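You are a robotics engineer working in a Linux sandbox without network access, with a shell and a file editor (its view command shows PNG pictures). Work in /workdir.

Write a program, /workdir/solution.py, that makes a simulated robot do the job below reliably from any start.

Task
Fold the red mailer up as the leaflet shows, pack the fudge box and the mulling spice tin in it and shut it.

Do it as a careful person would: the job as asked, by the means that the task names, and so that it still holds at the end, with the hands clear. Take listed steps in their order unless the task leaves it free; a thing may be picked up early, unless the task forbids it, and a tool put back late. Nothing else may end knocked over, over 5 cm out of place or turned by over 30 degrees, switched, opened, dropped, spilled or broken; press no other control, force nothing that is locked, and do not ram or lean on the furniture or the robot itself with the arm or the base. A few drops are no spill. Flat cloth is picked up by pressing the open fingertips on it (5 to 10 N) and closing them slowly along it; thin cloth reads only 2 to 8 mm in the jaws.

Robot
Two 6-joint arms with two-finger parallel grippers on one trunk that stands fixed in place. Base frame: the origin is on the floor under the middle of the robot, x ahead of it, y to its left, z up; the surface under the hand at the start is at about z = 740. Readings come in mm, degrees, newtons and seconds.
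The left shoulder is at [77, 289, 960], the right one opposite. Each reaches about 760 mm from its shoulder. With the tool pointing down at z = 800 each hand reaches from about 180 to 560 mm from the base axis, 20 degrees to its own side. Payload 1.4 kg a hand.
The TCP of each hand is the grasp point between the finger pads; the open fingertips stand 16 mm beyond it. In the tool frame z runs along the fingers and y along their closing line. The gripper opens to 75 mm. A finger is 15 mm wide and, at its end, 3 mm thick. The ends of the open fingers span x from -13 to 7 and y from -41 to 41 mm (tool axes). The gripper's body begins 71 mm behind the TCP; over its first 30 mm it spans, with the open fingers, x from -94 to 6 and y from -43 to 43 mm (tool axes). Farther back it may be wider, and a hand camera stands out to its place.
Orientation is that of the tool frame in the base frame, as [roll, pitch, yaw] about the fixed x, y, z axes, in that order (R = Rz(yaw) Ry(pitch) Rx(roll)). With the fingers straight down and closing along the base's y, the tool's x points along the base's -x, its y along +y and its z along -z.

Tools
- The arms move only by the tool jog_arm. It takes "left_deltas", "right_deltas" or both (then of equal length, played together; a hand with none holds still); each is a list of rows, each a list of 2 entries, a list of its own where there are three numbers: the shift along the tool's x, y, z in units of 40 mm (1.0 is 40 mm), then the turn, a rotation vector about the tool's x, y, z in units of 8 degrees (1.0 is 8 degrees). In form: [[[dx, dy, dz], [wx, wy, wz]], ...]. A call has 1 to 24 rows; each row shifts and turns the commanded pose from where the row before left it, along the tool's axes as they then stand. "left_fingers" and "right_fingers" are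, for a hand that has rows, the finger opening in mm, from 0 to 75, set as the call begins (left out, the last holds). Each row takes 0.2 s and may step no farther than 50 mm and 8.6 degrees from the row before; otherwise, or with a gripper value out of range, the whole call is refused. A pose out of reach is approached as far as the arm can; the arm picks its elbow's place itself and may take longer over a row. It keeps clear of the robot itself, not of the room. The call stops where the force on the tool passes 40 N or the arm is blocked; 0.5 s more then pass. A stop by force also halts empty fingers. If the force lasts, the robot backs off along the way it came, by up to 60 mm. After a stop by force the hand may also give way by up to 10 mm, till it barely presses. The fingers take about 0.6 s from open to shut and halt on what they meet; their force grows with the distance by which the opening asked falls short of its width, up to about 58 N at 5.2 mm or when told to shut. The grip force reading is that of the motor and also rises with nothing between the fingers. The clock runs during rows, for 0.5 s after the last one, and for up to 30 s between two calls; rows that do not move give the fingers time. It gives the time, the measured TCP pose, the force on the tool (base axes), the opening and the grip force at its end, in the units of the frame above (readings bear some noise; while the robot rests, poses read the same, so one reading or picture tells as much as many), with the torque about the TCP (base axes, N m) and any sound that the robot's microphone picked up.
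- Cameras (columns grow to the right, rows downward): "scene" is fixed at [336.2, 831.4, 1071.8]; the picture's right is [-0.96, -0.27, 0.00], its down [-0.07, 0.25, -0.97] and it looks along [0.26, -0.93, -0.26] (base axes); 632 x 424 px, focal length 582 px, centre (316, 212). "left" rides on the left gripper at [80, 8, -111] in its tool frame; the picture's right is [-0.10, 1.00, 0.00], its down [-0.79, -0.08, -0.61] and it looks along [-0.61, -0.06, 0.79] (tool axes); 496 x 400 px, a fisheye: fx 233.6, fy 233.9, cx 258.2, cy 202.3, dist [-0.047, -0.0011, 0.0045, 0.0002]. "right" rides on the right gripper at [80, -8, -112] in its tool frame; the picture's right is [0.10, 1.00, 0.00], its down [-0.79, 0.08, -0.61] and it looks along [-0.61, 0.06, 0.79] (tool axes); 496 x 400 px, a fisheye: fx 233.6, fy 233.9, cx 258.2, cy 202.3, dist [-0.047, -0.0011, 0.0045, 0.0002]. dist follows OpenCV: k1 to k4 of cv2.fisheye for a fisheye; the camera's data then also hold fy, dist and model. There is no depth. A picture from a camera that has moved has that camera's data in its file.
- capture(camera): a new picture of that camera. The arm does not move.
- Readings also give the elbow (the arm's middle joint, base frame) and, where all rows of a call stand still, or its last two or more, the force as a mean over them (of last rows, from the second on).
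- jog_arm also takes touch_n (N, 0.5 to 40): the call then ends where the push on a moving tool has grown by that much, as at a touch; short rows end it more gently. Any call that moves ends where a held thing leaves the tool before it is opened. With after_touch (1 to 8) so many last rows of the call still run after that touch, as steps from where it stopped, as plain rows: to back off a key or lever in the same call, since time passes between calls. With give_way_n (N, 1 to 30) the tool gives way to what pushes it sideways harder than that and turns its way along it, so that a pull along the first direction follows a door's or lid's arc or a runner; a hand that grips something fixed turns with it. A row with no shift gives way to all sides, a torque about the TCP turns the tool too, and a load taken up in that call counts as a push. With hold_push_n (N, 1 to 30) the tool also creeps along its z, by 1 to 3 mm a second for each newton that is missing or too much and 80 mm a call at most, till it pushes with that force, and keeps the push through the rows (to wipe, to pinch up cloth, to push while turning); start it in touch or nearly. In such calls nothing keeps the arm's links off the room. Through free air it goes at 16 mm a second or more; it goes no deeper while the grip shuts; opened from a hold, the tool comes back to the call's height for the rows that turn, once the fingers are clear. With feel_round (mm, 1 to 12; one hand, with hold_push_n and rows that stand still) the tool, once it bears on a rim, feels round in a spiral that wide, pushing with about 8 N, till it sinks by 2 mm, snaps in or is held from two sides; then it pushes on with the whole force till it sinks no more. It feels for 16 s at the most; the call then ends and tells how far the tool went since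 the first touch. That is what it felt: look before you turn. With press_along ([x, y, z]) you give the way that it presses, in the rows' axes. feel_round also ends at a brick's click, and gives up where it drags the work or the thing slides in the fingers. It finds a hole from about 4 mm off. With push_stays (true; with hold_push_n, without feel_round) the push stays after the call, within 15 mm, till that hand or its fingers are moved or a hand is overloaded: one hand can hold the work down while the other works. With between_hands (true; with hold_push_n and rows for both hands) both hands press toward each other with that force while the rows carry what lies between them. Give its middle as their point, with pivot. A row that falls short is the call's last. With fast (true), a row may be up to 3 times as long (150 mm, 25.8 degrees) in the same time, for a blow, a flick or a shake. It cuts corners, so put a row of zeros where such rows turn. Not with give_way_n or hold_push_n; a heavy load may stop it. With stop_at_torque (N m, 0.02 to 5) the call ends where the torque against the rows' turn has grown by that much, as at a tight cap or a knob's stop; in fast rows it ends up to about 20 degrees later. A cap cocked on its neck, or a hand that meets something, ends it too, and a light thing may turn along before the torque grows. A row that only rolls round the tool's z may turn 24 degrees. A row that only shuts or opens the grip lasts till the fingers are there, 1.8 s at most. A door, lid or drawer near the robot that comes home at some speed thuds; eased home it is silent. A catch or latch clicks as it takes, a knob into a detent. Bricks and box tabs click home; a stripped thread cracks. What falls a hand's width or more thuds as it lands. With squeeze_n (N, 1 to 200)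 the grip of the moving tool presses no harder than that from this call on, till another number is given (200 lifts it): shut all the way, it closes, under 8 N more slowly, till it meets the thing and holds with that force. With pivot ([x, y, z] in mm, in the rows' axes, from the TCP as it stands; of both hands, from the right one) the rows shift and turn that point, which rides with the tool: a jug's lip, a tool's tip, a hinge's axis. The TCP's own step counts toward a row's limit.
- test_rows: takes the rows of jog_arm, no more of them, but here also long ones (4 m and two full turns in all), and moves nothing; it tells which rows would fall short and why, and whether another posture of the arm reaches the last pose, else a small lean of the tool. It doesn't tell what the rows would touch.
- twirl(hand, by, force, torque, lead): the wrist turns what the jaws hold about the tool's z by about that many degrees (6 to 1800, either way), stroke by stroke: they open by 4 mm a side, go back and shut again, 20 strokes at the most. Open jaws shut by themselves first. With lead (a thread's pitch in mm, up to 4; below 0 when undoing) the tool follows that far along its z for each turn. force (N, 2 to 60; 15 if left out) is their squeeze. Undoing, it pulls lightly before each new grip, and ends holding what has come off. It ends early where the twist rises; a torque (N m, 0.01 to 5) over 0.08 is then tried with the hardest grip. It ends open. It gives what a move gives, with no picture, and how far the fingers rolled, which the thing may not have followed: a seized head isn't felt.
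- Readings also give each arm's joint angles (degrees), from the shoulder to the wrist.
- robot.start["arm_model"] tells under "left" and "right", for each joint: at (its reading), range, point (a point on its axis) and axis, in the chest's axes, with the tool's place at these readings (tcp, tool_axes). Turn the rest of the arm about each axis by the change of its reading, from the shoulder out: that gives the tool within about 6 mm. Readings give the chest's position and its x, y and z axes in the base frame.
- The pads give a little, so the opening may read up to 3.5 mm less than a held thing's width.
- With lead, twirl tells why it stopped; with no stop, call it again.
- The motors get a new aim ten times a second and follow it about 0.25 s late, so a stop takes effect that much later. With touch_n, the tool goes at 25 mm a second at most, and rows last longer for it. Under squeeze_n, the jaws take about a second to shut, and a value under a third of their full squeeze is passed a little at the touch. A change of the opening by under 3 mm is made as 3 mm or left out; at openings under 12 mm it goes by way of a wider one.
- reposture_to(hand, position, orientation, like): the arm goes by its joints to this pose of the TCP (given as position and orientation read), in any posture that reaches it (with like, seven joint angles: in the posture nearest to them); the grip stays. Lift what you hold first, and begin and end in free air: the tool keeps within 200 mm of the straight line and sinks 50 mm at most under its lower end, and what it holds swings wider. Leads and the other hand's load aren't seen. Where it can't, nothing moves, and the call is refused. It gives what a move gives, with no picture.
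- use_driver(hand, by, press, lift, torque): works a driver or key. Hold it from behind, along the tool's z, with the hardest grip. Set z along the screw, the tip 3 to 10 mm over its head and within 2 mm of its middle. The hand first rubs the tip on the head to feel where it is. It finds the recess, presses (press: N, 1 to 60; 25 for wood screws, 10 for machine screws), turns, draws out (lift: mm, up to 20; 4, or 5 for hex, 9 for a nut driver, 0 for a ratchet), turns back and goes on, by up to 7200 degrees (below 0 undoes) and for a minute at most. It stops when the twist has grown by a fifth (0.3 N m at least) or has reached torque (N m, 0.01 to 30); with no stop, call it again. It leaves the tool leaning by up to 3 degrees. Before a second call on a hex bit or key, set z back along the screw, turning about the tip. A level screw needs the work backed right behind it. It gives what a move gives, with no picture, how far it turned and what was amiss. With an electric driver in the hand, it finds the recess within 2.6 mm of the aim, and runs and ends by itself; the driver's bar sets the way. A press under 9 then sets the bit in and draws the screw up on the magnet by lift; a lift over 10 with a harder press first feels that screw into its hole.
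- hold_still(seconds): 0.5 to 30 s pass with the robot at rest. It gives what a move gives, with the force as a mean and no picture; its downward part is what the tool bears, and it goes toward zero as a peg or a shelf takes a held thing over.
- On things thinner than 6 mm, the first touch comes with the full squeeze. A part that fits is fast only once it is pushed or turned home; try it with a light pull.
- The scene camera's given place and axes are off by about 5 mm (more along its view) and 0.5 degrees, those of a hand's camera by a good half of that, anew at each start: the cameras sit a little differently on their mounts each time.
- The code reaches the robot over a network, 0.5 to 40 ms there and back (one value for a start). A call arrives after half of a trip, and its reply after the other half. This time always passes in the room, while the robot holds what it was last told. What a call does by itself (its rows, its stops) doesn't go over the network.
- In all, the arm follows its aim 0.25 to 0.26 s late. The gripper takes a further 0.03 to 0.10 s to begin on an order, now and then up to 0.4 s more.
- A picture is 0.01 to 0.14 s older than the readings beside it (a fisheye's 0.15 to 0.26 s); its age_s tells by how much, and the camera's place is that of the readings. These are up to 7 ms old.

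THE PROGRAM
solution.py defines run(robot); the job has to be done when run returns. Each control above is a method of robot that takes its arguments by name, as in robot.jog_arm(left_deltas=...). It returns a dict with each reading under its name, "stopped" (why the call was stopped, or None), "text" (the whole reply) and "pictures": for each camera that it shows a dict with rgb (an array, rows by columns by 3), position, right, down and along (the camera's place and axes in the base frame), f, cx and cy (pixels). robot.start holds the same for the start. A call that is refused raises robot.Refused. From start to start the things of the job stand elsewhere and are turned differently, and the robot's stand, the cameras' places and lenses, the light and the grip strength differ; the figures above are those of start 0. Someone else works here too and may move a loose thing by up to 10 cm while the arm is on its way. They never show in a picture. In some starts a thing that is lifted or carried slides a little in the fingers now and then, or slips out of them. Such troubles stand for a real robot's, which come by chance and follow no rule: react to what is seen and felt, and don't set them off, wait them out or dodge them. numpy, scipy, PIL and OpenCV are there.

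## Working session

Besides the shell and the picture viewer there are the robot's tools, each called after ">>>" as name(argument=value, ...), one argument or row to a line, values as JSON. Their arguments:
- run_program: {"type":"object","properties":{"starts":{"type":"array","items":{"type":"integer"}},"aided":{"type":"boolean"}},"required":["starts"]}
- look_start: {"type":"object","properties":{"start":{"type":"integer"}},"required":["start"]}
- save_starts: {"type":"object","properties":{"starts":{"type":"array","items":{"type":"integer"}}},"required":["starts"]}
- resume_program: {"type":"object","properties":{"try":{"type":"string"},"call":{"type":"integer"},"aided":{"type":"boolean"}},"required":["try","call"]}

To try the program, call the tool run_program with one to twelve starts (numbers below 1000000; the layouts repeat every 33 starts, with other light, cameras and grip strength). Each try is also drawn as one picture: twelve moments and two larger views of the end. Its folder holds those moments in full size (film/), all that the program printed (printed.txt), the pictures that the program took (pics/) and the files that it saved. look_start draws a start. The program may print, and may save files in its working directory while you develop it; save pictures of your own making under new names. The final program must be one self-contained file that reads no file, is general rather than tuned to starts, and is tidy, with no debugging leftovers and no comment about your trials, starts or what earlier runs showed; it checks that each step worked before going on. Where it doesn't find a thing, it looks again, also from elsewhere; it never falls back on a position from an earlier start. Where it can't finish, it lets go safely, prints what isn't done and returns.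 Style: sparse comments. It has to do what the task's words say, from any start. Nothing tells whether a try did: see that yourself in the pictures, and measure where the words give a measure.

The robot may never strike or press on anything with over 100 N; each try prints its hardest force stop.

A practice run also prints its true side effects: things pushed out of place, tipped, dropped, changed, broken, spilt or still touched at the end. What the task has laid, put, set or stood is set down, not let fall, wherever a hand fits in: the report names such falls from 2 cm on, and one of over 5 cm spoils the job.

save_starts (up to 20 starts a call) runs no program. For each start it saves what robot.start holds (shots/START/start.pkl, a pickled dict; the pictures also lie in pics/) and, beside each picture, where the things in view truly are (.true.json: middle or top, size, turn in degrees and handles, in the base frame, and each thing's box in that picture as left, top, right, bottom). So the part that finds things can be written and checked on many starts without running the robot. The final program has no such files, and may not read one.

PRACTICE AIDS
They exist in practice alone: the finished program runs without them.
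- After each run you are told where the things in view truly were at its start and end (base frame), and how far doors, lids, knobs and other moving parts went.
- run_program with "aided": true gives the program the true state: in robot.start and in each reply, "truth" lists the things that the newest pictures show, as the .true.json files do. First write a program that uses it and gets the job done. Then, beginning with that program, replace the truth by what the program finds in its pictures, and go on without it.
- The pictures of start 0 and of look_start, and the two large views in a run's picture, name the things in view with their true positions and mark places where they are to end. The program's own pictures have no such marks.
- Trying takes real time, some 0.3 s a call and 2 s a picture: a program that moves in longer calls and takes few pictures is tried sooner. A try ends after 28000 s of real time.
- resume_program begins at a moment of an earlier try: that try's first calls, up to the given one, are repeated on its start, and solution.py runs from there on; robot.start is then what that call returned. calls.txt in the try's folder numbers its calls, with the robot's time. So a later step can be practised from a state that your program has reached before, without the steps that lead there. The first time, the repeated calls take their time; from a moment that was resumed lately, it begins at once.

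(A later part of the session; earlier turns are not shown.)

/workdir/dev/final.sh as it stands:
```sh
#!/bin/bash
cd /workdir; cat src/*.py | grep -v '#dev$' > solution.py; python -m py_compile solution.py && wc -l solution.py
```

```bash
cd /workdir && cat src/h_lid.py src/i_run.py
```

```text
# ---------------------------------------------------------------- packing and shutting

TRAY_VIEWS = [((10, -12, 105), (0, 0, 9)), ((105, -12, 150), (0, 0, 9)), ((0, -20, 125), (-90, 0, 12)),
              ((-20, -12, 105), (0, -15, 15))]
LID = ('lid', 'tuck flap')
TUCK_REST = 54
WING_WAY = [  # the wing's angle, place of the pushing fingertip along and before the lid, opening
    (15, 120, 8, 12), (35, 115, 24, 29), (55, 106, 34, 39), (75, 95, 40, 45), (95, 80, 41, 46), (115, 65, 38, 43),
    (135, 54, 30, 35), (150, 48, 22, 26), (165, 45, 13, 15)]
SHUT_WAY = [  # lid, tuck flap, push toward the hinge
    (35, 94, 3), (38, 102, 2.8), (42, 110, 2.5), (47, 116, 2.2), (52, 116, 2), (61, 116, 2), (69, 114, 2)]
PRESS_WAY = [(79, 62, 3, 3), (85, 62, 3, 4), (91, 62, 3, 6), (91, 62, 3, 12)]  # lid, opening, the hand's tilt, push


def fingertip(k, opening):
    """Tool point of the finger on the tuck flap (0) or on the lid (1)."""
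    return np.array([0, (.5 - k) * opening, 16])


def pinch_way(tilt):
    return rot('x', tilt) @ tilted(0, -12, 0)


class Packer(Folder):
    """Packs the tray and shuts its lid."""

    def __init__(self, robot):
        super().__init__(robot)
        self.packed = {}

    def find_near(self, view, name, place):
        """By the tray a thing may also lie in it, on the other thing or against a wall."""
        if not self.locked or norm((place - self.B[:3, 3])[:2]) > 170:
            return super().find_near(view, name, place)
        for other in self.packed.values():
            over = lambda p: (np.abs(apply(inv(self.B @ other['place']), p)) < np.divide(other['size'], 2) + 6)[:2].all()
            if item := find_item(view, name, over, TABLE + 3 + other['size'][2]):
                return item
        return find_item(view, name, lambda p: norm((p - place)[:2]) < 200, TABLE + 3)

    def look_into_tray(self, h, name):
        for p, way in TRAY_VIEWS:
            with suppress(Trouble):
                self.reach(h, mirrored(OUT[h], p, way), 75)
            self.eye.look(h)
            item = self.find_near(self.eye.view, name, self.B[:3, 3])
            report_item(self, name, item) #dev
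            if item and item['doubt'] < 3.6:
                return dict(item, place=inv(self.B) @ item['pose'])

    def stowed(self, item):
        return (np.abs(apply(inv(self.B) @ item['pose'], item_corners(item['size']))) < [97, 67, 66]).all()

    def put_in(self, h, name):
        """Lays a thing in the middle of the tray; tells whether it stayed in the fingers all the way."""
        below = list(self.packed.values())
        s, floor = OUT[h], 3 + sum(item['size'][2] for item in below)
        x, y = np.clip(below[0]['place'][:2, 3], [-30, -16], [30, 8]) if below else (0, 3)

        def bed(item, G):
            R = rot('z', 180 * (s * G[0, 0] < 0))
            tilt = 9 - np.degrees(R[1] @ G[:3, 2])  # the hand leans away from the lid
            return pose([x, y, floor + item['size'][1] * abs(tilt) / 115], rot('x', tilt) @ R)

        def room_to_turn(item, G):
            return item['floor'] == TABLE or abs(gap(item['pose'], self.B @ bed(item, G))[5]) < 110

        G, item = self.pick(h, name, room_to_turn)
        P, width, from_table = self.hands.arm[h].goal, item['size'][1], item['floor'] == TABLE
        M, high = bed(item, G), 25 if self.stowed(item) else 88 - floor
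        Q, beside = M @ G, self.B @ pose([s * 200 - x, -20, 0]) @ M
        if from_table:
            way = level_way(h, G, item['pose'], beside[:2, 3], [yaw_of(beside)]) + [raised(beside @ G, high)]
        else:
            way = [raised(P, 25 if self.stowed(item) else 75)]
        carried = self.carry(h, way + [self.B @ raised(Q, high), self.B @ raised(Q, 25)], item)
        show(self, 'above', [h]) #dev
        if carried:
            self.hands.settle(h, within=2)
            self.go(h, raised(Q, -1), step=6)
            show(self, 'down', [h]) #dev
            carried = self.holds(h, width)
        self.hands.grip(h, width + 7, squeeze_n=200)
        P = self.aim(h)
        self.go(h, [raised(P, 30), raised(P, max(35, 120 - P[2, 3]))])
        self.eye.moved(2, 1)
        return carried

    def pack(self, name):
        """A thing that has slipped out of the fingers is taken up again and laid properly."""
        h = self.hand_for[name]
        for tries in range(6):
            laid = False
            with suppress(Trouble):
                laid = name in self.lying and self.put_in(h, name)
            item = self.look_into_tray(h, name)
            if item and self.stowed(item) and (laid or tries > 1):
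                self.lying.pop(name, None)
                self.packed[name] = item
                return self.rest(h)
            if item:
                self.lying[name] = item
            self.place_of(name)
        raise Trouble('the %s does not get into the mailer' % name)

    def pack_both(self):
        self.rest(*HANDS)
        for name in ITEMS:
            if name not in self.packed:
                self.pack(name)

    def tuck_grasp(self, h, lid=None, tuck=None):
        s, angles = OUT[h], self.angles
        M = self.panel('tuck flap', lid=angles['lid'] if lid is None else lid,
                       tuck_flap=angles['tuck flap'] if tuck is None else tuck)
        z = -unit([s * .92, .39, 0])
        x = np.array([-s * z[1], s * z[0], 0])
        return M @ put([s * 42, 250, 1.5], np.column_stack([x, np.cross(z, x), z]))

    def hold_tuck(self, h):
        if h not in self.holding:
            self.take(h, lambda: self.tuck_grasp(h), -55 * UP, 40, 3)

    def fold_tuck(self):
        if self.angles['tuck flap'] > 40:
            return
        self.hold_front('left', (-40, 180, 42), 90, WORK_TRAY)
        self.hold_tuck('right')
        rest, turns = self.angles['lid'], np.array([20, 45, 70, 95, 115])
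        lids = rest + (-35 - rest) * turns / 115
        self.go('right', [self.tuck_grasp('right', lid, tuck) for lid, tuck in zip(lids, turns)],
                force=[-self.panel('lid', lid=lid)[:3, 2] * (crease_moment(154, tuck) + crease_moment(164, -lid)) / 110
                       for lid, tuck in zip(lids, turns)])
        show(self, 'tuck', ['right']) #dev
        self.go('right', [self.tuck_grasp('right', -20, 80), self.tuck_grasp('right', 0, TUCK_REST)])
        show(self, 'back', ['right']) #dev
        self.eye.expect({'lid': 0, 'tuck flap': TUCK_REST}, 5)
        self.eye.moved(3, 2)
        if self.hands.arm['right'].width < 1 or not self.eye.look('right'):
            raise Trouble('the tuck flap does not follow the hand')

    def overfold_wing(self, side):
        s, name = OUT[side], side + ' lid wing'
        R = mirrored(s, UP, (183, -70, -2))[:3, :3]
        tip = lambda opening: (0, np.sign(R[:, 1] @ self.panel('lid')[:3, 2]) * opening / 2, 16)
        at = lambda x, before, opening: put(apply(self.panel('lid'), (s * x, 180, 1.5 + before)), R, tip(opening))
        self.approach(side, lambda: backed(at(120, -20, 0), 45), 0)
        self.go(side, at(120, -20, 0))
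        normal, rest = self.panel('lid')[:3, 2], self.angles[name]
        for angle, x, before, opening in WING_WAY:
            push = frames({**self.angles, name: angle})[name][:3, 2] * crease_moment(99, angle, rest) / 38
            push -= normal * (push @ normal) * np.clip((angle - 95) / 30, 0, 1)
            self.go(side, at(x, before, opening), force=push, point=tip(opening), opening=opening, step=10, wait=2)
            show(self, 'w%d' % angle, [side], tip(opening)) #dev
        self.hands.grip(side, 0, squeeze_n=25)
        show(self, 'pinch', [side]) #dev
        for x, before, opening in ((52, 32, 40), (70, 50, 58), (98, 54, 62)):
            self.go(side, at(x, before, opening), opening=opening, step=15, wait=2, squeeze_n=200)
        self.go(side, backed(self.aim(side), 55))
        self.eye.moved(3, 2)
        self.eye.loosen(3, 'lid', 'tuck flap')
        self.measure(side, {name: (-10, 92, 125)}, 4)

    def fold_wings(self):
        for side in HANDS:
            name, holder = side + ' lid wing', OTHER[side]
            if self.angles[name] > 85:
                continue
            if holder not in self.holding:
                self.let_go(side)
                self.rest(side)
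                self.eye.loosen(5, 'lid', 'tuck flap')
                self.hold_tuck(holder)
            self.go(holder, self.tuck_grasp(holder, 0), force=-7 * UP)
            self.eye.expect({'lid': 0}, 4)
            self.let_go(side)
            for _ in range(3):
                self.overfold_wing(side)
                if self.angles[name] > 85:
                    break
            else:
                raise Trouble('the %s does not stay folded' % name)
        for h in HANDS:
            self.let_go(h)
        self.eye.loosen(5, 'lid', 'tuck flap')

    def on_lid(self, lid, tuck, r, d):
        """Points on the tuck flap and on the lid, r and d from the crease between them."""
        return np.array([apply(self.panel('tuck flap', lid=lid, tuck_flap=tuck), (15, 229 + r, 0)),
                         apply(self.panel('lid', lid=lid), (15, 229 - d, 0))])

    def felt(self, guess):
        """Lid, tuck, r and d as the right hand's fingertips tell them."""
        tips = apply(self.at('right'), [fingertip(k, self.hands.arm['right'].width) for k in (0, 1)])
        return least_squares(lambda v: (self.on_lid(*v) - tips)[:, 1:].ravel(), guess).x

    def lid_push(self, p, lid, rest):
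        """The force at p that turns the lid, and the way from p to its hinge."""
        lever = (p - apply(self.panel('lid'), (0, 119.4, 1.5))) * [0, 1, 1]
        return np.cross([1, 0, 0], lever) * crease_moment(164, lid - rest) / (lever @ lever), -unit(lever)

    def bend_tuck(self):
        """One fingertip on the tuck flap bends it and draws the lid along; gives the lid's angle."""
        arm, tip, (lid_rest, tuck_rest) = self.hands.arm['right'], fingertip(0, 66), (self.angles[n] for n in LID)
        extra, end = np.zeros(3), max(33, lid_rest + 2)
        for share, tilt in ((0, 25), (.3, 14), (.55, 5), (.8, -2), (1, -6)):
            lid, tuck = lid_rest + (end - lid_rest) * share ** .8, tuck_rest + (88 - tuck_rest) * share
            p, crease = self.on_lid(lid, tuck, 36, 0)
            push, inward = self.lid_push(p, lid, lid_rest)
            push += inward * (4 * (tuck - tuck_rest) - np.cross(p - crease, push)[0]) / np.cross(p - crease, inward)[0]
            self.go('right', put(p, pinch_way(max(tilt, lid - 42)), tip), force=push + extra, point=tip, opening=66, step=10)
            show(self, 'a%d/%d' % (lid, tuck), ['right'], tip) #dev
            extra += .5 * np.linalg.solve(arm.softness(tip), arm.miss(tip)) @ self.B[:3, :3] * [0, 1, 1]
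        return end

    def guide_tuck_in(self):
        """The jaws pinch lid and tuck flap together and swing them down till the flap is behind the front wall."""
        rest = self.angles['lid']
        first = self.bend_tuck()
        r, d, more = 36, 33, 0
        for lid, tuck, radial in SHUT_WAY:
            lid = max(lid, first)
            for _ in range(3 if lid > 60 else 1):
                a, b = self.on_lid(lid, tuck, r, d)
                push, inward = self.lid_push((a + b) / 2, lid, rest)
                P = put((a + b) / 2, pinch_way(np.degrees(np.arctan2(b[2] - a[2], b[1] - a[1]))))
                self.go('right', P, force=push + more * unit(push) + radial * inward, opening=norm(b - a), step=8, wait=2)
                now = self.felt([lid, tuck, r, d])
                if lid < 60:
                    self.eye.moved(3, 1)
                    self.eye.expect(dict(zip(LID, now)), 5)
                    self.eye.look('right')
                    now = self.felt(now)
                show(self, 'c%d/%d %s' % (lid, tuck, vec(now)), ['right']) #dev
                r, d = np.clip(now[2:], 26, 44)
                more = np.clip(more + .1 * (lid - now[0]), -1.5, 4)
                if now[0] > lid - 3:
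                    break
        return d

    def pressing(self, lid, d, opening=62, tilt=3):
        return put(self.on_lid(lid, 90, 0, d)[1], pinch_way(tilt), fingertip(1, opening))

    def press_lid(self, d, keys):
        """One finger presses the lid down, d behind its front edge; then its angle is measured."""
        for lid, opening, tilt, newtons in keys:
            P, tip = self.pressing(lid, d, opening, tilt), fingertip(1, opening)
            push = newtons * self.panel('lid', lid=lid)[:3, 2]
            self.go('right', P, force=push, point=tip, opening=opening, step=6, wait=2)
            show(self, 'p%d' % lid, ['right'], tip) #dev
        self.go('right', [raised(P, z) for z in (8, 40, 100)], step=15)
        self.eye.moved(4, 2)
        self.eye.expect({'left lid wing': 93, 'right lid wing': 93}, 3)
        self.measure('right', {'lid': (30, 88, 94), 'tuck flap': (30, 88, 110)}, 30)
        if self.angles['lid'] > 68:
            self.eye.expect({'tuck flap': 90}, 2)
            self.eye.moved(2, 1)
            self.measure('right', {'lid': (66, 88, 95)}, 1)

    def shut(self):
        self.rest('left')
        for _ in range(4):
            lid = self.angles['lid']
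            if lid > 85:
                return
            if lid > 68:
                self.approach('right', raised(self.pressing(lid, 30), 30), 62)
                self.press_lid(30, [key for key in PRESS_WAY if key[0] > lid - 4])
            else:
                self.approach('right', lambda: put(self.on_lid(*(self.angles[n] for n in LID), 36, 0)[0] + 25 * UP,
                                                   pinch_way(25), fingertip(0, 66)), 66)
                d, narrow = self.guide_tuck_in(), self.hands.arm['right'].width
                self.press_lid(d, [(71, narrow + 7, 27, 3), (74, narrow + 14, 16, 3), *PRESS_WAY])
        if self.angles['lid'] < 82:
            raise Trouble('the lid does not stay shut')


# ---------------------------------------------------------------- the job

def ears(side):
    return [side + ' back ear', side + ' front ear']


STEPS = [  # what is to be done, how, and the creases that it moves
    ('find the mailer and the two things', Packer.survey, []),
    ('set the two things aside', Packer.set_both_aside, []),
    ('lay out the blank', Packer.lay_out_blank, []),
    ('lift the front wall', Packer.lift_front_wall, ['front wall']),
    ('fold the back wall up', Packer.fold_back_wall, ['back wall']),
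    ('fold the front wall up', Packer.fold_front_wall, ['front wall']),
    ('fold the right ears in', Packer.fold_right_ears, ['front wall', *ears('right')]),
    ('fold the left ears in', Packer.fold_left_ears, ['front wall', *ears('left')]),
    ('lock the left side', Packer.fold_left_side, side_creases('left')),
    ('lock the right side', Packer.fold_right_side, side_creases('right')),
    ('pack the two things', Packer.pack_both, []),
    ('fold the tuck flap', Packer.fold_tuck, list(LID)),
    ('fold the wings', Packer.fold_wings, [*LID, 'left lid wing', 'right lid wing']),
    ('shut the lid', Packer.shut, list(LID))]


def take_hands_away(job):
    """Lets go of whatever is held and brings both hands to rest."""
    for h, arm in job.hands.arm.items():
        with suppress(Trouble):
            if h in job.holding:
                job.let_go(h)
            elif job.room(h, arm.now(), arm.width, job.obstacles()) < 10:
                job.hands.move(**{h: arm.now()}, fingers={h: arm.width + 16 * (arm.width > 1)}, wait=3, squeeze_n=200)
                job.hands.move(**{h: raised(backed(arm.now(), 60), 15)}, step=15)
    job.holding.clear()
    for h in HANDS * 2:
        with suppress(Trouble):
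            if norm(gap(job.hands.arm[h].goal, REST[h])) > 15:
                job.rest(h)


def carry_out(job, step, creases):
    """Tries a step up to three times; gives what went wrong at the last, or None."""
    for again in range(3):
        try:
            if again and job.lying | job.packed:
                job.eye.moved(15, 6)
                job.measure(HANDS[again % 2], {name: (-30, job.angles[name], 120) for name in creases}, 6)
            step(job)
            return None
        except Exception as trouble:
            say('TROUBLE', trouble, traceback.format_exc()[-500:]) #dev
            wrong = trouble
            take_hands_away(job)
    return wrong


def run(robot):
    job = Packer(robot)
    for k, (_, step, creases) in enumerate(STEPS):
        if wrong := carry_out(job, step, creases):
            print('Stopped because %s. Not done: %s.' % (wrong, '; '.join(what for what, *_ in STEPS[k:])))
            return
    take_hands_away(job)
    print('The mailer is folded, packed and shut.')
```

```bash
cd /workdir && dev/final.sh && grep -n -E "\bshow\(|\bsay\(|checkpoint|report_|dump_|tab_text|traceback|truth|open\(|pickle|imwrite" solution.py; grep -n "#" solution.py | cut -c1-170; python -m pyflakes solution.py 2>&1 | head
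```

```text
2193 solution.py
30:# ---------------------------------------------------------------- geometry
109:# ---------------------------------------------------------------- kinematics
170:# ---------------------------------------------------------------- cameras
224:# ---------------------------------------------------------------- arms
226:# Joint offsets, camera on its mount, shoulder mount, give of the joints under load, backlash.
446:# ---------------------------------------------------------------- the robot's bulk
513:# ---------------------------------------------------------------- the mailer
514:# Its frame: x to the right, y toward the lid, z up from the table. Outlines are those of the flat blank.
523:PANELS = {  # parent, a point on the crease, the way out from it, outline
615:# ---------------------------------------------------------------- sight
1005:# ---------------------------------------------------------------- getting about
1009:FAR_LIMIT = 605  # the leaflet's stand leans back from beyond here
1180:# ---------------------------------------------------------------- the loose things
1185:OUTLOOKS = [(340, 250, 30), (300, 420, 5), (460, 400, 30), (300, 150, 5), (440, 180, 35)]  # x, y, tilt
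1459:# ---------------------------------------------------------------- folding the tray
1462:EAR_WAYS = {  # height of the push, then the ear's angle with the hand's way of leaning
1465:ROLL_UP = [  # the three creases, place of the fingertip on the inner wall, opening, the hand's lean, force
1469:LOCKING = [  # opening, squeeze, push of the palm
1473:STEEP = tilted(180, 4, 26)  # a hand that leans farther can catch the front wall's edge and lift the blank
1521:        tipped = self.angles['back wall'] > 2.5  # the lid's weight then tips the blank, which misleads the eye
1865:# ---------------------------------------------------------------- packing and shutting
1871:WING_WAY = [  # the wing's angle, place of the pushing fingertip along and before the lid, opening
1874:SHUT_WAY = [  # lid, tuck flap, push toward the hinge
1876:PRESS_WAY = [(79, 62, 3, 3), (85, 62, 3, 4), (91, 62, 3, 6), (91, 62, 3, 12)]  # lid, opening, the hand's tilt, push
1925:            tilt = 9 - np.degrees(R[1] @ G[:3, 2])  # the hand leans away from the lid
2132:# ---------------------------------------------------------------- the job
2138:STEPS = [  # what is to be done, how, and the creases that it moves
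python3.13: No module named pyflakes
```

```bash
cd /workdir && cp solution.py bak/solution_102.py && md5sum solution.py
```

```text
d05a87b1dc20df56e59e0f2cb9935e0c  solution.py
```

>>> run_program(
  starts=[99002,99004,99006,99010,99011,99012,99015,99017,99020,99023,99028,99031],
)

```text
start 99002: the program ran to its end; ended at 771 s after 459 calls; force stops 0; side effects: none; picture: runs/102_start99002/film.png
truly, at the start (base frame, mm): red mailer middle [394.0, 55.0, 741.0], turned -88.0 degrees; fudge box middle [485.0, 322.0, 749.0], turned 28.0 degrees; red mailer inside top [398.0, 55.0, 743.0], turned -88.0 degrees; mulling spice tin middle [320.0, -296.0, 749.0], turned -126.0 degrees; red mailer right front ear middle [312.0, -64.0, 741.0], turned to -0.0 degrees (shut 90.0, open 0.0); red mailer right outer wall middle [399.0, -70.0, 741.0], turned to -0.0 degrees (shut 90.0, open 0.0); red mailer right wall top middle [401.0, -105.0, 741.0], turned to 0.0 degrees (shut 90.0, open 0.0); red mailer right inner wall middle [402.0, -139.0, 741.0], turned to 0.0 degrees (shut 90.0, open 0.0); red mailer front wall middle [306.0, 51.0, 741.0], turned to 0.0 degrees (shut 90.0, open 0.0); red mailer right back ear middle [485.0, -56.0, 741.0], turned to 0.0 degrees (shut 90.0, open 0.0); red mailer back wall middle [482.0, 58.0, 741.0], turned to -0.0 degrees (shut 90.0, open 0.0); red mailer left front ear middle [303.0, 166.0, 741.0], turned to -0.0 degrees (shut 90.0, open 0.0); red mailer right lid wing middle [573.0, -43.0, 741.0], turned to 0.0 degrees (shut 90.0, open 0.0); red mailer left outer wall middle [389.0, 180.0, 741.0], turned to -0.0 degrees (shut 90.0, open 0.0); red mailer lid middle [568.0, 62.0, 741.0], turned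 to -0.0 degrees (shut 90.0, open 0.0); red mailer left back ear middle [476.0, 173.0, 741.0], turned to 0.0 degrees (shut 90.0, open 0.0)
truly, at the end (base frame, mm): red mailer middle [389.0, 0.0, 741.0], turned -91.0 degrees; red mailer inside top [393.0, 0.0, 743.0], turned -91.0 degrees; mulling spice tin middle [391.0, -2.0, 770.0], turned -91.0 degrees; red mailer right wall top middle [387.0, -90.0, 804.0], turned to 91.5 degrees (shut 90.0, open 0.0); red mailer left wall top middle [391.0, 90.0, 805.0], turned to 90.0 degrees (shut 90.0, open 0.0); red mailer right outer wall middle [387.0, -94.0, 773.0], turned to 89.6 degrees (shut 90.0, open 0.0); red mailer left outer wall middle [392.0, 93.0, 773.0], turned to 89.6 degrees (shut 90.0, open 0.0); red mailer right inner wall middle [387.0, -87.0, 773.0], turned to 87.9 degrees (shut 90.0, open 0.0); red mailer left inner wall middle [391.0, 86.0, 774.0], turned to 89.4 degrees (shut 90.0, open 0.0); red mailer left lid wing middle [392.0, 80.0, 779.0], turned to 94.2 degrees (shut 90.0, open 0.0); red mailer lid middle [390.0, 0.0, 802.0], turned to 91.2 degrees (shut 90.0, open 0.0); red mailer front wall middle [332.0, 1.0, 773.0], turned to 89.2 degrees (shut 90.0, open 0.0); red mailer tuck flap middle [335.0, 1.0, 772.0], turned to 88.4 degrees (shut 90.0, open 0.0); red mailer back wall middle [445.0, -2.0, 773.0], turned to 91.2 degrees (shut 90.0, open 0.0)
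truly, parts that move: red mailer right front ear turns from 90 (shut) to 0 (open) degrees: -0 at the start, -9.9 to 172 on the way, 89.5 at the end; red mailer right outer wall turns from 90 (shut) to 0 (open) degrees: -0 at the start, -0.1 to 90.4 on the way, 89.6 at the end; red mailer right wall top turns from 90 (shut) to 0 (open) degrees: 0 at the start, -0.1 to 99 on the way, 91.5 at the end; red mailer right inner wall turns from 90 (shut) to 0 (open) degrees: 0 at the start, 0 to 103.4 on the way, 87.9 at the end; red mailer front wall turns from 90 (shut) to 0 (open) degrees: 0 at the start, 0 to 142.4 on the way, 89.2 at the end; red mailer right back ear turns from 90 (shut) to 0 (open) degrees: 0 at the start, -76.9 to 172 on the way, 89.5 at the end; red mailer back wall turns from 90 (shut) to 0 (open) degrees: -0 at the start, -0.2 to 160.9 on the way, 91.2 at the end; red mailer left front ear turns from 90 (shut) to 0 (open) degrees: -0 at the start, -9.9 to 172 on the way, 89.5 at the end
The mailer is folded, packed and shut.

start 99004: the program ran to its end; ended at 735 s after 432 calls; force stops 0; side effects: none; picture: runs/102_start99004/film.png
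truly, at the start (base frame, mm): red mailer middle [490.0, 75.0, 741.0], turned 66.0 degrees; fudge box middle [467.0, 414.0, 749.0], turned 127.0 degrees; red mailer inside top [486.0, 76.0, 743.0], turned 66.0 degrees; mulling spice tin middle [602.0, -286.0, 749.0], turned -37.0 degrees; red mailer right lid wing middle [372.0, 241.0, 741.0], turned to 0.0 degrees (shut 90.0, open 0.0); red mailer right back ear middle [457.0, 215.0, 741.0], turned to 0.0 degrees (shut 90.0, open 0.0); red mailer lid middle [330.0, 145.0, 741.0], turned to -0.0 degrees (shut 90.0, open 0.0); red mailer tuck flap middle [254.0, 178.0, 741.0], turned to -0.0 degrees (shut 90.0, open 0.0); red mailer back wall middle [409.0, 110.0, 741.0], turned to -0.0 degrees (shut 90.0, open 0.0); red mailer right outer wall middle [540.0, 189.0, 741.0], turned to -0.0 degrees (shut 90.0, open 0.0); red mailer right wall top middle [554.0, 221.0, 741.0], turned to 0.0 degrees (shut 90.0, open 0.0); red mailer right inner wall middle [568.0, 253.0, 741.0], turned to 0.0 degrees (shut 90.0, open 0.0); red mailer left lid wing middle [288.0, 49.0, 741.0], turned to 0.0 degrees (shut 90.0, open 0.0); red mailer left back ear middle [365.0, 4.0, 741.0], turned to 0.0 degrees (shut 90.0, open 0.0); red mailer right front ear middle [616.0, 145.0, 741.0], turned to -0.0 degrees (shut 90.0, open 0.0); red mailer front wall middle [570.0, 40.0, 741.0], turned to 0.0 degrees (shut 90.0, open 0.0)
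truly, at the end (base frame, mm): red mailer middle [391.0, 0.0, 741.0], turned -91.0 degrees; fudge box middle [394.0, 1.0, 752.0], turned 90.0 degrees; red mailer inside top [395.0, 0.0, 743.0], turned -91.0 degrees; mulling spice tin middle [392.0, 0.0, 770.0], turned 88.0 degrees; red mailer right wall top middle [390.0, -90.0, 804.0], turned to 90.5 degrees (shut 90.0, open 0.0); red mailer right front ear middle [358.0, -90.0, 772.0], turned to 89.5 degrees (shut 90.0, open 0.0); red mailer left wall top middle [392.0, 90.0, 805.0], turned to 90.3 degrees (shut 90.0, open 0.0); red mailer right outer wall middle [390.0, -94.0, 773.0], turned to 89.6 degrees (shut 90.0, open 0.0); red mailer left outer wall middle [392.0, 93.0, 773.0], turned to 89.6 degrees (shut 90.0, open 0.0); red mailer right inner wall middle [390.0, -87.0, 773.0], turned to 88.9 degrees (shut 90.0, open 0.0); red mailer left inner wall middle [392.0, 86.0, 773.0], turned to 89.1 degrees (shut 90.0, open 0.0); red mailer left lid wing middle [393.0, 80.0, 779.0], turned to 94.4 degrees (shut 90.0, open 0.0); red mailer front wall middle [334.0, 0.0, 773.0], turned to 89.2 degrees (shut 90.0, open 0.0); red mailer tuck flap middle [337.0, 0.0, 772.0], turned to 88.3 degrees (shut 90.0, open 0.0); red mailer lid middle [391.0, 0.0, 802.0], turned to 91.3 degrees (shut 90.0, open 0.0); red mailer back wall middle [447.0, -1.0, 773.0], turned to 91.2 degrees (shut 90.0, open 0.0)
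truly, parts that move: red mailer right lid wing turns from 90 (shut) to 0 (open) degrees: 0 at the start, -0.1 to 172 on the way, 94.3 at the end; red mailer right back ear turns from 90 (shut) to 0 (open) degrees: 0 at the start, -77.1 to 167 on the way, 89.5 at the end; red mailer lid turns from 90 (shut) to 0 (open) degrees: -0 at the start, -29.7 to 91.3 on the way, 91.3 at the end; red mailer tuck flap turns from 90 (shut) to 0 (open) degrees: -0 at the start, -0.3 to 118.2 on the way, 88.3 at the end; red mailer back wall turns from 90 (shut) to 0 (open) degrees: -0 at the start, -0 to 160.9 on the way, 91.2 at the end; red mailer right outer wall turns from 90 (shut) to 0 (open) degrees: -0 at the start, -0 to 90.4 on the way, 89.6 at the end; red mailer right wall top turns from 90 (shut) to 0 (open) degrees: 0 at the start, 0 to 99.3 on the way, 90.5 at the end; red mailer right inner wall turns from 90 (shut) to 0 (open) degrees: 0 at the start, 0 to 105.9 on the way, 88.9 at the end
The mailer is folded, packed and shut.

start 99006: the program ran to its end; ended at 758 s after 438 calls; force stops 0; side effects: none; picture: runs/102_start99006/film.png
truly, at the start (base frame, mm): red mailer middle [288.0, 59.0, 741.0], turned -86.0 degrees; fudge box middle [373.0, 435.0, 749.0], turned -78.0 degrees; red mailer inside top [292.0, 60.0, 743.0], turned -86.0 degrees; mulling spice tin middle [477.0, -138.0, 749.0], turned -43.0 degrees; red mailer left wall top middle [278.0, 219.0, 741.0], turned to 0.0 degrees (shut 90.0, open 0.0); red mailer right outer wall middle [296.0, -65.0, 741.0], turned to -0.0 degrees (shut 90.0, open 0.0); red mailer left outer wall middle [281.0, 184.0, 741.0], turned to -0.0 degrees (shut 90.0, open 0.0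); red mailer left inner wall middle [276.0, 253.0, 741.0], turned to 0.0 degrees (shut 90.0, open 0.0); red mailer left back ear middle [368.0, 179.0, 741.0], turned to 0.0 degrees (shut 90.0, open 0.0); red mailer right front ear middle [209.0, -61.0, 741.0], turned to -0.0 degrees (shut 90.0, open 0.0); red mailer right wall top middle [298.0, -100.0, 741.0], turned to 0.0 degrees (shut 90.0, open 0.0); red mailer front wall middle [201.0, 54.0, 741.0], turned to 0.0 degrees (shut 90.0, open 0.0); red mailer right back ear middle [382.0, -50.0, 741.0], turned to 0.0 degrees (shut 90.0, open 0.0); red mailer right inner wall middle [300.0, -134.0, 741.0], turned to 0.0 degrees (shut 90.0, open 0.0); red mailer back wall middle [376.0, 65.0, 741.0], turned to -0.0 degrees (shut 90.0, open 0.0); red mailer left front ear middle [195.0, 169.0, 741.0], turned to -0.0 degrees (shut 90.0, open 0.0)
truly, at the end (base frame, mm): red mailer middle [391.0, 4.0, 741.0], turned -91.0 degrees; fudge box middle [395.0, 1.0, 752.0], turned -91.0 degrees; red mailer inside top [395.0, 3.0, 743.0], turned -91.0 degrees; mulling spice tin middle [395.0, 3.0, 770.0], turned 88.0 degrees; red mailer right wall top middle [389.0, -87.0, 805.0], turned to 90.2 degrees (shut 90.0, open 0.0); red mailer left wall top middle [393.0, 94.0, 804.0], turned to 90.5 degrees (shut 90.0, open 0.0); red mailer right outer wall middle [389.0, -90.0, 773.0], turned to 89.6 degrees (shut 90.0, open 0.0); red mailer right inner wall middle [389.0, -83.0, 774.0], turned to 89.2 degrees (shut 90.0, open 0.0); red mailer left outer wall middle [393.0, 97.0, 773.0], turned to 89.6 degrees (shut 90.0, open 0.0); red mailer left inner wall middle [393.0, 90.0, 773.0], turned to 88.8 degrees (shut 90.0, open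 0.0); red mailer left lid wing middle [394.0, 84.0, 779.0], turned to 93.8 degrees (shut 90.0, open 0.0); red mailer lid middle [391.0, 4.0, 802.0], turned to 91.2 degrees (shut 90.0, open 0.0); red mailer front wall middle [334.0, 5.0, 773.0], turned to 89.2 degrees (shut 90.0, open 0.0); red mailer tuck flap middle [337.0, 5.0, 772.0], turned to 88.4 degrees (shut 90.0, open 0.0); red mailer back wall middle [447.0, 2.0, 773.0], turned to 91.2 degrees (shut 90.0, open 0.0)
truly, parts that move: red mailer left wall top turns from 90 (shut) to 0 (open) degrees: 0 at the start, 0 to 98.8 on the way, 90.5 at the end; red mailer right outer wall turns from 90 (shut) to 0 (open) degrees: -0 at the start, -0 to 90.4 on the way, 89.6 at the end; red mailer left outer wall turns from 90 (shut) to 0 (open) degrees: -0 at the start, -0 to 90.4 on the way, 89.6 at the end; red mailer left inner wall turns from 90 (shut) to 0 (open) degrees: 0 at the start, 0 to 109.6 on the way, 88.8 at the end; red mailer left back ear turns from 90 (shut) to 0 (open) degrees: 0 at the start, -78.2 to 160.1 on the way, 89.5 at the end; red mailer right front ear turns from 90 (shut) to 0 (open) degrees: -0 at the start, -11.3 to 172 on the way, 89.5 at the end; red mailer right wall top turns from 90 (shut) to 0 (open) degrees: 0 at the start, 0 to 99.1 on the way, 90.2 at the end; red mailer front wall turns from 90 (shut) to 0 (open) degrees: 0 at the start, 0 to 143.3 on the way, 89.2 at the end
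The mailer is folded, packed and shut.

start 99010: the program ran to its end; ended at 733 s after 425 calls; force stops 0; side effects: none; picture: runs/102_start99010/film.png
truly, at the start (base frame, mm): red mailer middle [248.0, -20.0, 741.0], turned -66.0 degrees; fudge box middle [334.0, 311.0, 749.0], turned 59.0 degrees; red mailer inside top [252.0, -19.0, 743.0], turned -66.0 degrees; mulling spice tin middle [588.0, -215.0, 749.0], turned 12.0 degrees; red mailer left back ear middle [281.0, 120.0, 741.0], turned to 0.0 degrees (shut 90.0, open 0.0); red mailer left lid wing middle [366.0, 146.0, 741.0], turned to 0.0 degrees (shut 90.0, open 0.0); red mailer left wall top middle [184.0, 126.0, 741.0], turned to 0.0 degrees (shut 90.0, open 0.0); red mailer left inner wall middle [170.0, 157.0, 741.0], turned to 0.0 degrees (shut 90.0, open 0.0); red mailer left outer wall middle [198.0, 94.0, 741.0], turned to -0.0 degrees (shut 90.0, open 0.0); red mailer back wall middle [329.0, 15.0, 741.0], turned to -0.0 degrees (shut 90.0, open 0.0); red mailer lid middle [408.0, 50.0, 741.0], turned to -0.0 degrees (shut 90.0, open 0.0); red mailer tuck flap middle [484.0, 83.0, 741.0], turned to -0.0 degrees (shut 90.0, open 0.0); red mailer right inner wall middle [326.0, -198.0, 741.0], turned to 0.0 degrees (shut 90.0, open 0.0); red mailer right wall top middle [313.0, -167.0, 741.0], turned to 0.0 degrees (shut 90.0, open 0.0); red mailer right front ear middle [215.0, -161.0, 741.0], turned to -0.0 degrees (shut 90.0, open 0.0); red mailer front wall middle [168.0, -56.0, 741.0], turned to 0.0 degrees (shut 90.0, open 0.0)
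truly, at the end (base frame, mm): red mailer middle [400.0, -7.0, 741.0], turned -93.0 degrees; fudge box middle [400.0, -4.0, 752.0], turned -92.0 degrees; red mailer inside top [404.0, -7.0, 743.0], turned -93.0 degrees; mulling spice tin middle [396.0, -3.0, 770.0], turned 86.0 degrees; red mailer right wall top middle [395.0, -97.0, 805.0], turned to 90.2 degrees (shut 90.0, open 0.0); red mailer left wall top middle [405.0, 83.0, 805.0], turned to 87.0 degrees (shut 90.0, open 0.0); red mailer right outer wall middle [395.0, -100.0, 773.0], turned to 89.6 degrees (shut 90.0, open 0.0); red mailer right inner wall middle [395.0, -93.0, 774.0], turned to 89.2 degrees (shut 90.0, open 0.0); red mailer left outer wall middle [405.0, 87.0, 773.0], turned to 89.6 degrees (shut 90.0, open 0.0); red mailer left inner wall middle [404.0, 80.0, 774.0], turned to 92.3 degrees (shut 90.0, open 0.0); red mailer left lid wing middle [405.0, 73.0, 779.0], turned to 94.6 degrees (shut 90.0, open 0.0); red mailer lid middle [400.0, -7.0, 802.0], turned to 91.3 degrees (shut 90.0, open 0.0); red mailer front wall middle [343.0, -4.0, 773.0], turned to 89.2 degrees (shut 90.0, open 0.0); red mailer tuck flap middle [346.0, -4.0, 772.0], turned to 88.3 degrees (shut 90.0, open 0.0); red mailer back wall middle [456.0, -10.0, 773.0], turned to 91.1 degrees (shut 90.0, open 0.0)
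truly, parts that move: red mailer left back ear turns from 90 (shut) to 0 (open) degrees: 0 at the start, -76.3 to 159.6 on the way, 89.5 at the end; red mailer left lid wing turns from 90 (shut) to 0 (open) degrees: 0 at the start, 0 to 172 on the way, 94.6 at the end; red mailer left wall top turns from 90 (shut) to 0 (open) degrees: 0 at the start, 0 to 98.2 on the way, 87 at the end; red mailer left inner wall turns from 90 (shut) to 0 (open) degrees: 0 at the start, 0 to 110.2 on the way, 92.3 at the end; red mailer left outer wall turns from 90 (shut) to 0 (open) degrees: -0 at the start, -0 to 90.4 on the way, 89.6 at the end; red mailer back wall turns from 90 (shut) to 0 (open) degrees: -0 at the start, -0 to 160.7 on the way, 91.1 at the end; red mailer lid turns from 90 (shut) to 0 (open) degrees: -0 at the start, -28.8 to 91.3 on the way, 91.3 at the end; red mailer tuck flap turns from 90 (shut) to 0 (open) degrees: -0 at the start, -0.8 to 117.1 on the way, 88.3 at the end
The mailer is folded, packed and shut.

start 99011: the program ran to its end; ended at 750 s after 435 calls; force stops 0; side effects: none; picture: runs/102_start99011/film.png
truly, at the start (base frame, mm): red mailer middle [434.0, -18.0, 741.0], turned 97.0 degrees; fudge box middle [654.0, 241.0, 749.0], turned 110.0 degrees; red mailer inside top [430.0, -19.0, 743.0], turned 97.0 degrees; mulling spice tin middle [601.0, -340.0, 749.0], turned 121.0 degrees; red mailer right inner wall middle [410.0, 175.0, 741.0], turned to 0.0 degrees (shut 90.0, open 0.0); red mailer left lid wing middle [273.0, -144.0, 741.0], turned to 0.0 degrees (shut 90.0, open 0.0); red mailer left inner wall middle [457.0, -211.0, 741.0], turned to 0.0 degrees (shut 90.0, open 0.0); red mailer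 right wall top middle [414.0, 141.0, 741.0], turned to 0.0 degrees (shut 90.0, open 0.0); red mailer left back ear middle [362.0, -143.0, 741.0], turned to 0.0 degrees (shut 90.0, open 0.0); red mailer left wall top middle [453.0, -177.0, 741.0], turned to 0.0 degrees (shut 90.0, open 0.0)
truly, at the end (base frame, mm): red mailer middle [415.0, -4.0, 741.0], turned -90.0 degrees; fudge box middle [417.0, -4.0, 752.0], turned -90.0 degrees; red mailer inside top [419.0, -4.0, 743.0], turned -90.0 degrees; mulling spice tin middle [414.0, -3.0, 770.0], turned -89.0 degrees; red mailer right wall top middle [415.0, -94.0, 805.0], turned to 90.3 degrees (shut 90.0, open 0.0); red mailer left wall top middle [415.0, 86.0, 805.0], turned to 86.9 degrees (shut 90.0, open 0.0); red mailer right outer wall middle [415.0, -98.0, 773.0], turned to 89.6 degrees (shut 90.0, open 0.0); red mailer left outer wall middle [415.0, 90.0, 773.0], turned to 89.6 degrees (shut 90.0, open 0.0); red mailer right inner wall middle [415.0, -90.0, 773.0], turned to 89.1 degrees (shut 90.0, open 0.0); red mailer left inner wall middle [415.0, 82.0, 774.0], turned to 92.5 degrees (shut 90.0, open 0.0); red mailer left lid wing middle [416.0, 76.0, 779.0], turned to 94.3 degrees (shut 90.0, open 0.0); red mailer front wall middle [358.0, -4.0, 773.0], turned to 89.2 degrees (shut 90.0, open 0.0); red mailer tuck flap middle [361.0, -4.0, 772.0], turned to 88.3 degrees (shut 90.0, open 0.0); red mailer lid middle [416.0, -4.0, 802.0], turned to 91.3 degrees (shut 90.0, open 0.0); red mailer back wall middle [471.0, -4.0, 773.0], turned to 91.1 degrees (shut 90.0, open 0.0)
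truly, parts that move: red mailer right inner wall turns from 90 (shut) to 0 (open) degrees: 0 at the start, 0 to 99.9 on the way, 89.1 at the end; red mailer left lid wing turns from 90 (shut) to 0 (open) degrees: 0 at the start, 0 to 172 on the way, 94.3 at the end; red mailer left inner wall turns from 90 (shut) to 0 (open) degrees: 0 at the start, 0 to 110.1 on the way, 92.5 at the end; red mailer right wall top turns from 90 (shut) to 0 (open) degrees: 0 at the start, 0 to 99.3 on the way, 90.3 at the end; red mailer left back ear turns from 90 (shut) to 0 (open) degrees: 0 at the start, -76.8 to 160.6 on the way, 89.5 at the end; red mailer left wall top turns from 90 (shut) to 0 (open) degrees: 0 at the start, 0 to 98.5 on the way, 86.9 at the end; red mailer right back ear turns from 90 (shut) to 0 (open) degrees: -0 at the start, -76.8 to 170.6 on the way, 89.5 at the end; red mailer right outer wall turns from 90 (shut) to 0 (open) degrees: -0 at the start, -0 to 90.4 on the way, 89.6 at the end
The mailer is folded, packed and shut.

start 99012: the program ran to its end; ended at 912 s after 531 calls; force stops 0; side effects: none; picture: runs/102_start99012/film.png
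truly, at the start (base frame, mm): red mailer middle [420.0, 40.0, 741.0], turned -130.0 degrees; fudge box middle [536.0, 361.0, 749.0], turned -18.0 degrees; red mailer inside top [423.0, 37.0, 743.0], turned -130.0 degrees; mulling spice tin middle [438.0, -259.0, 749.0], turned 118.0 degrees; red mailer right wall top middle [317.0, -83.0, 741.0], turned to 0.0 degrees (shut 90.0, open 0.0); red mailer right inner wall middle [295.0, -109.0, 741.0], turned to 0.0 degrees (shut 90.0, open 0.0); red mailer right front ear middle [280.0, 8.0, 741.0], turned to -0.0 degrees (shut 90.0, open 0.0); red mailer right outer wall middle [340.0, -56.0, 741.0], turned to -0.0 degrees (shut 90.0, open 0.0); red mailer right back ear middle [412.0, -104.0, 741.0], turned to 0.0 degrees (shut 90.0, open 0.0); red mailer front wall middle [353.0, 96.0, 741.0], turned to 0.0 degrees (shut 90.0, open 0.0); red mailer back wall middle [487.0, -17.0, 741.0], turned to -0.0 degrees (shut 90.0, open 0.0); red mailer right lid wing middle [486.0, -153.0, 741.0], turned to 0.0 degrees (shut 90.0, open 0.0); red mailer lid middle [554.0, -72.0, 741.0], turned to -0.0 degrees (shut 90.0, open 0.0); red mailer left front ear middle [427.0, 184.0, 741.0], turned to -0.0 degrees (shut 90.0, open 0.0); red mailer left outer wall middle [500.0, 136.0, 741.0], turned to -0.0 degrees (shut 90.0, open 0.0); red mailer left back ear middle [560.0, 73.0, 741.0], turned to 0.0 degrees (shut 90.0, open 0.0)
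truly, at the end (base frame, mm): red mailer middle [387.0, -6.0, 741.0], turned -92.0 degrees; fudge box middle [391.0, -6.0, 752.0], turned -91.0 degrees; red mailer inside top [391.0, -6.0, 743.0], turned -92.0 degrees; mulling spice tin middle [389.0, -5.0, 770.0], turned -91.0 degrees; red mailer right wall top middle [383.0, -96.0, 805.0], turned to 90.3 degrees (shut 90.0, open 0.0); red mailer right front ear middle [351.0, -95.0, 772.0], turned to 89.5 degrees (shut 90.0, open 0.0); red mailer right outer wall middle [383.0, -99.0, 773.0], turned to 89.6 degrees (shut 90.0, open 0.0); red mailer left wall top middle [390.0, 84.0, 805.0], turned to 90.1 degrees (shut 90.0, open 0.0); red mailer right inner wall middle [383.0, -92.0, 773.0], turned to 89.1 degrees (shut 90.0, open 0.0); red mailer left outer wall middle [390.0, 88.0, 773.0], turned to 89.6 degrees (shut 90.0, open 0.0); red mailer left inner wall middle [390.0, 80.0, 774.0], turned to 89.3 degrees (shut 90.0, open 0.0); red mailer left lid wing middle [391.0, 74.0, 779.0], turned to 94.0 degrees (shut 90.0, open 0.0); red mailer lid middle [387.0, -6.0, 802.0], turned to 91.2 degrees (shut 90.0, open 0.0); red mailer front wall middle [330.0, -4.0, 773.0], turned to 89.2 degrees (shut 90.0, open 0.0); red mailer tuck flap middle [333.0, -4.0, 772.0], turned to 88.4 degrees (shut 90.0, open 0.0); red mailer back wall middle [442.0, -8.0, 773.0], turned to 91.2 degrees (shut 90.0, open 0.0)
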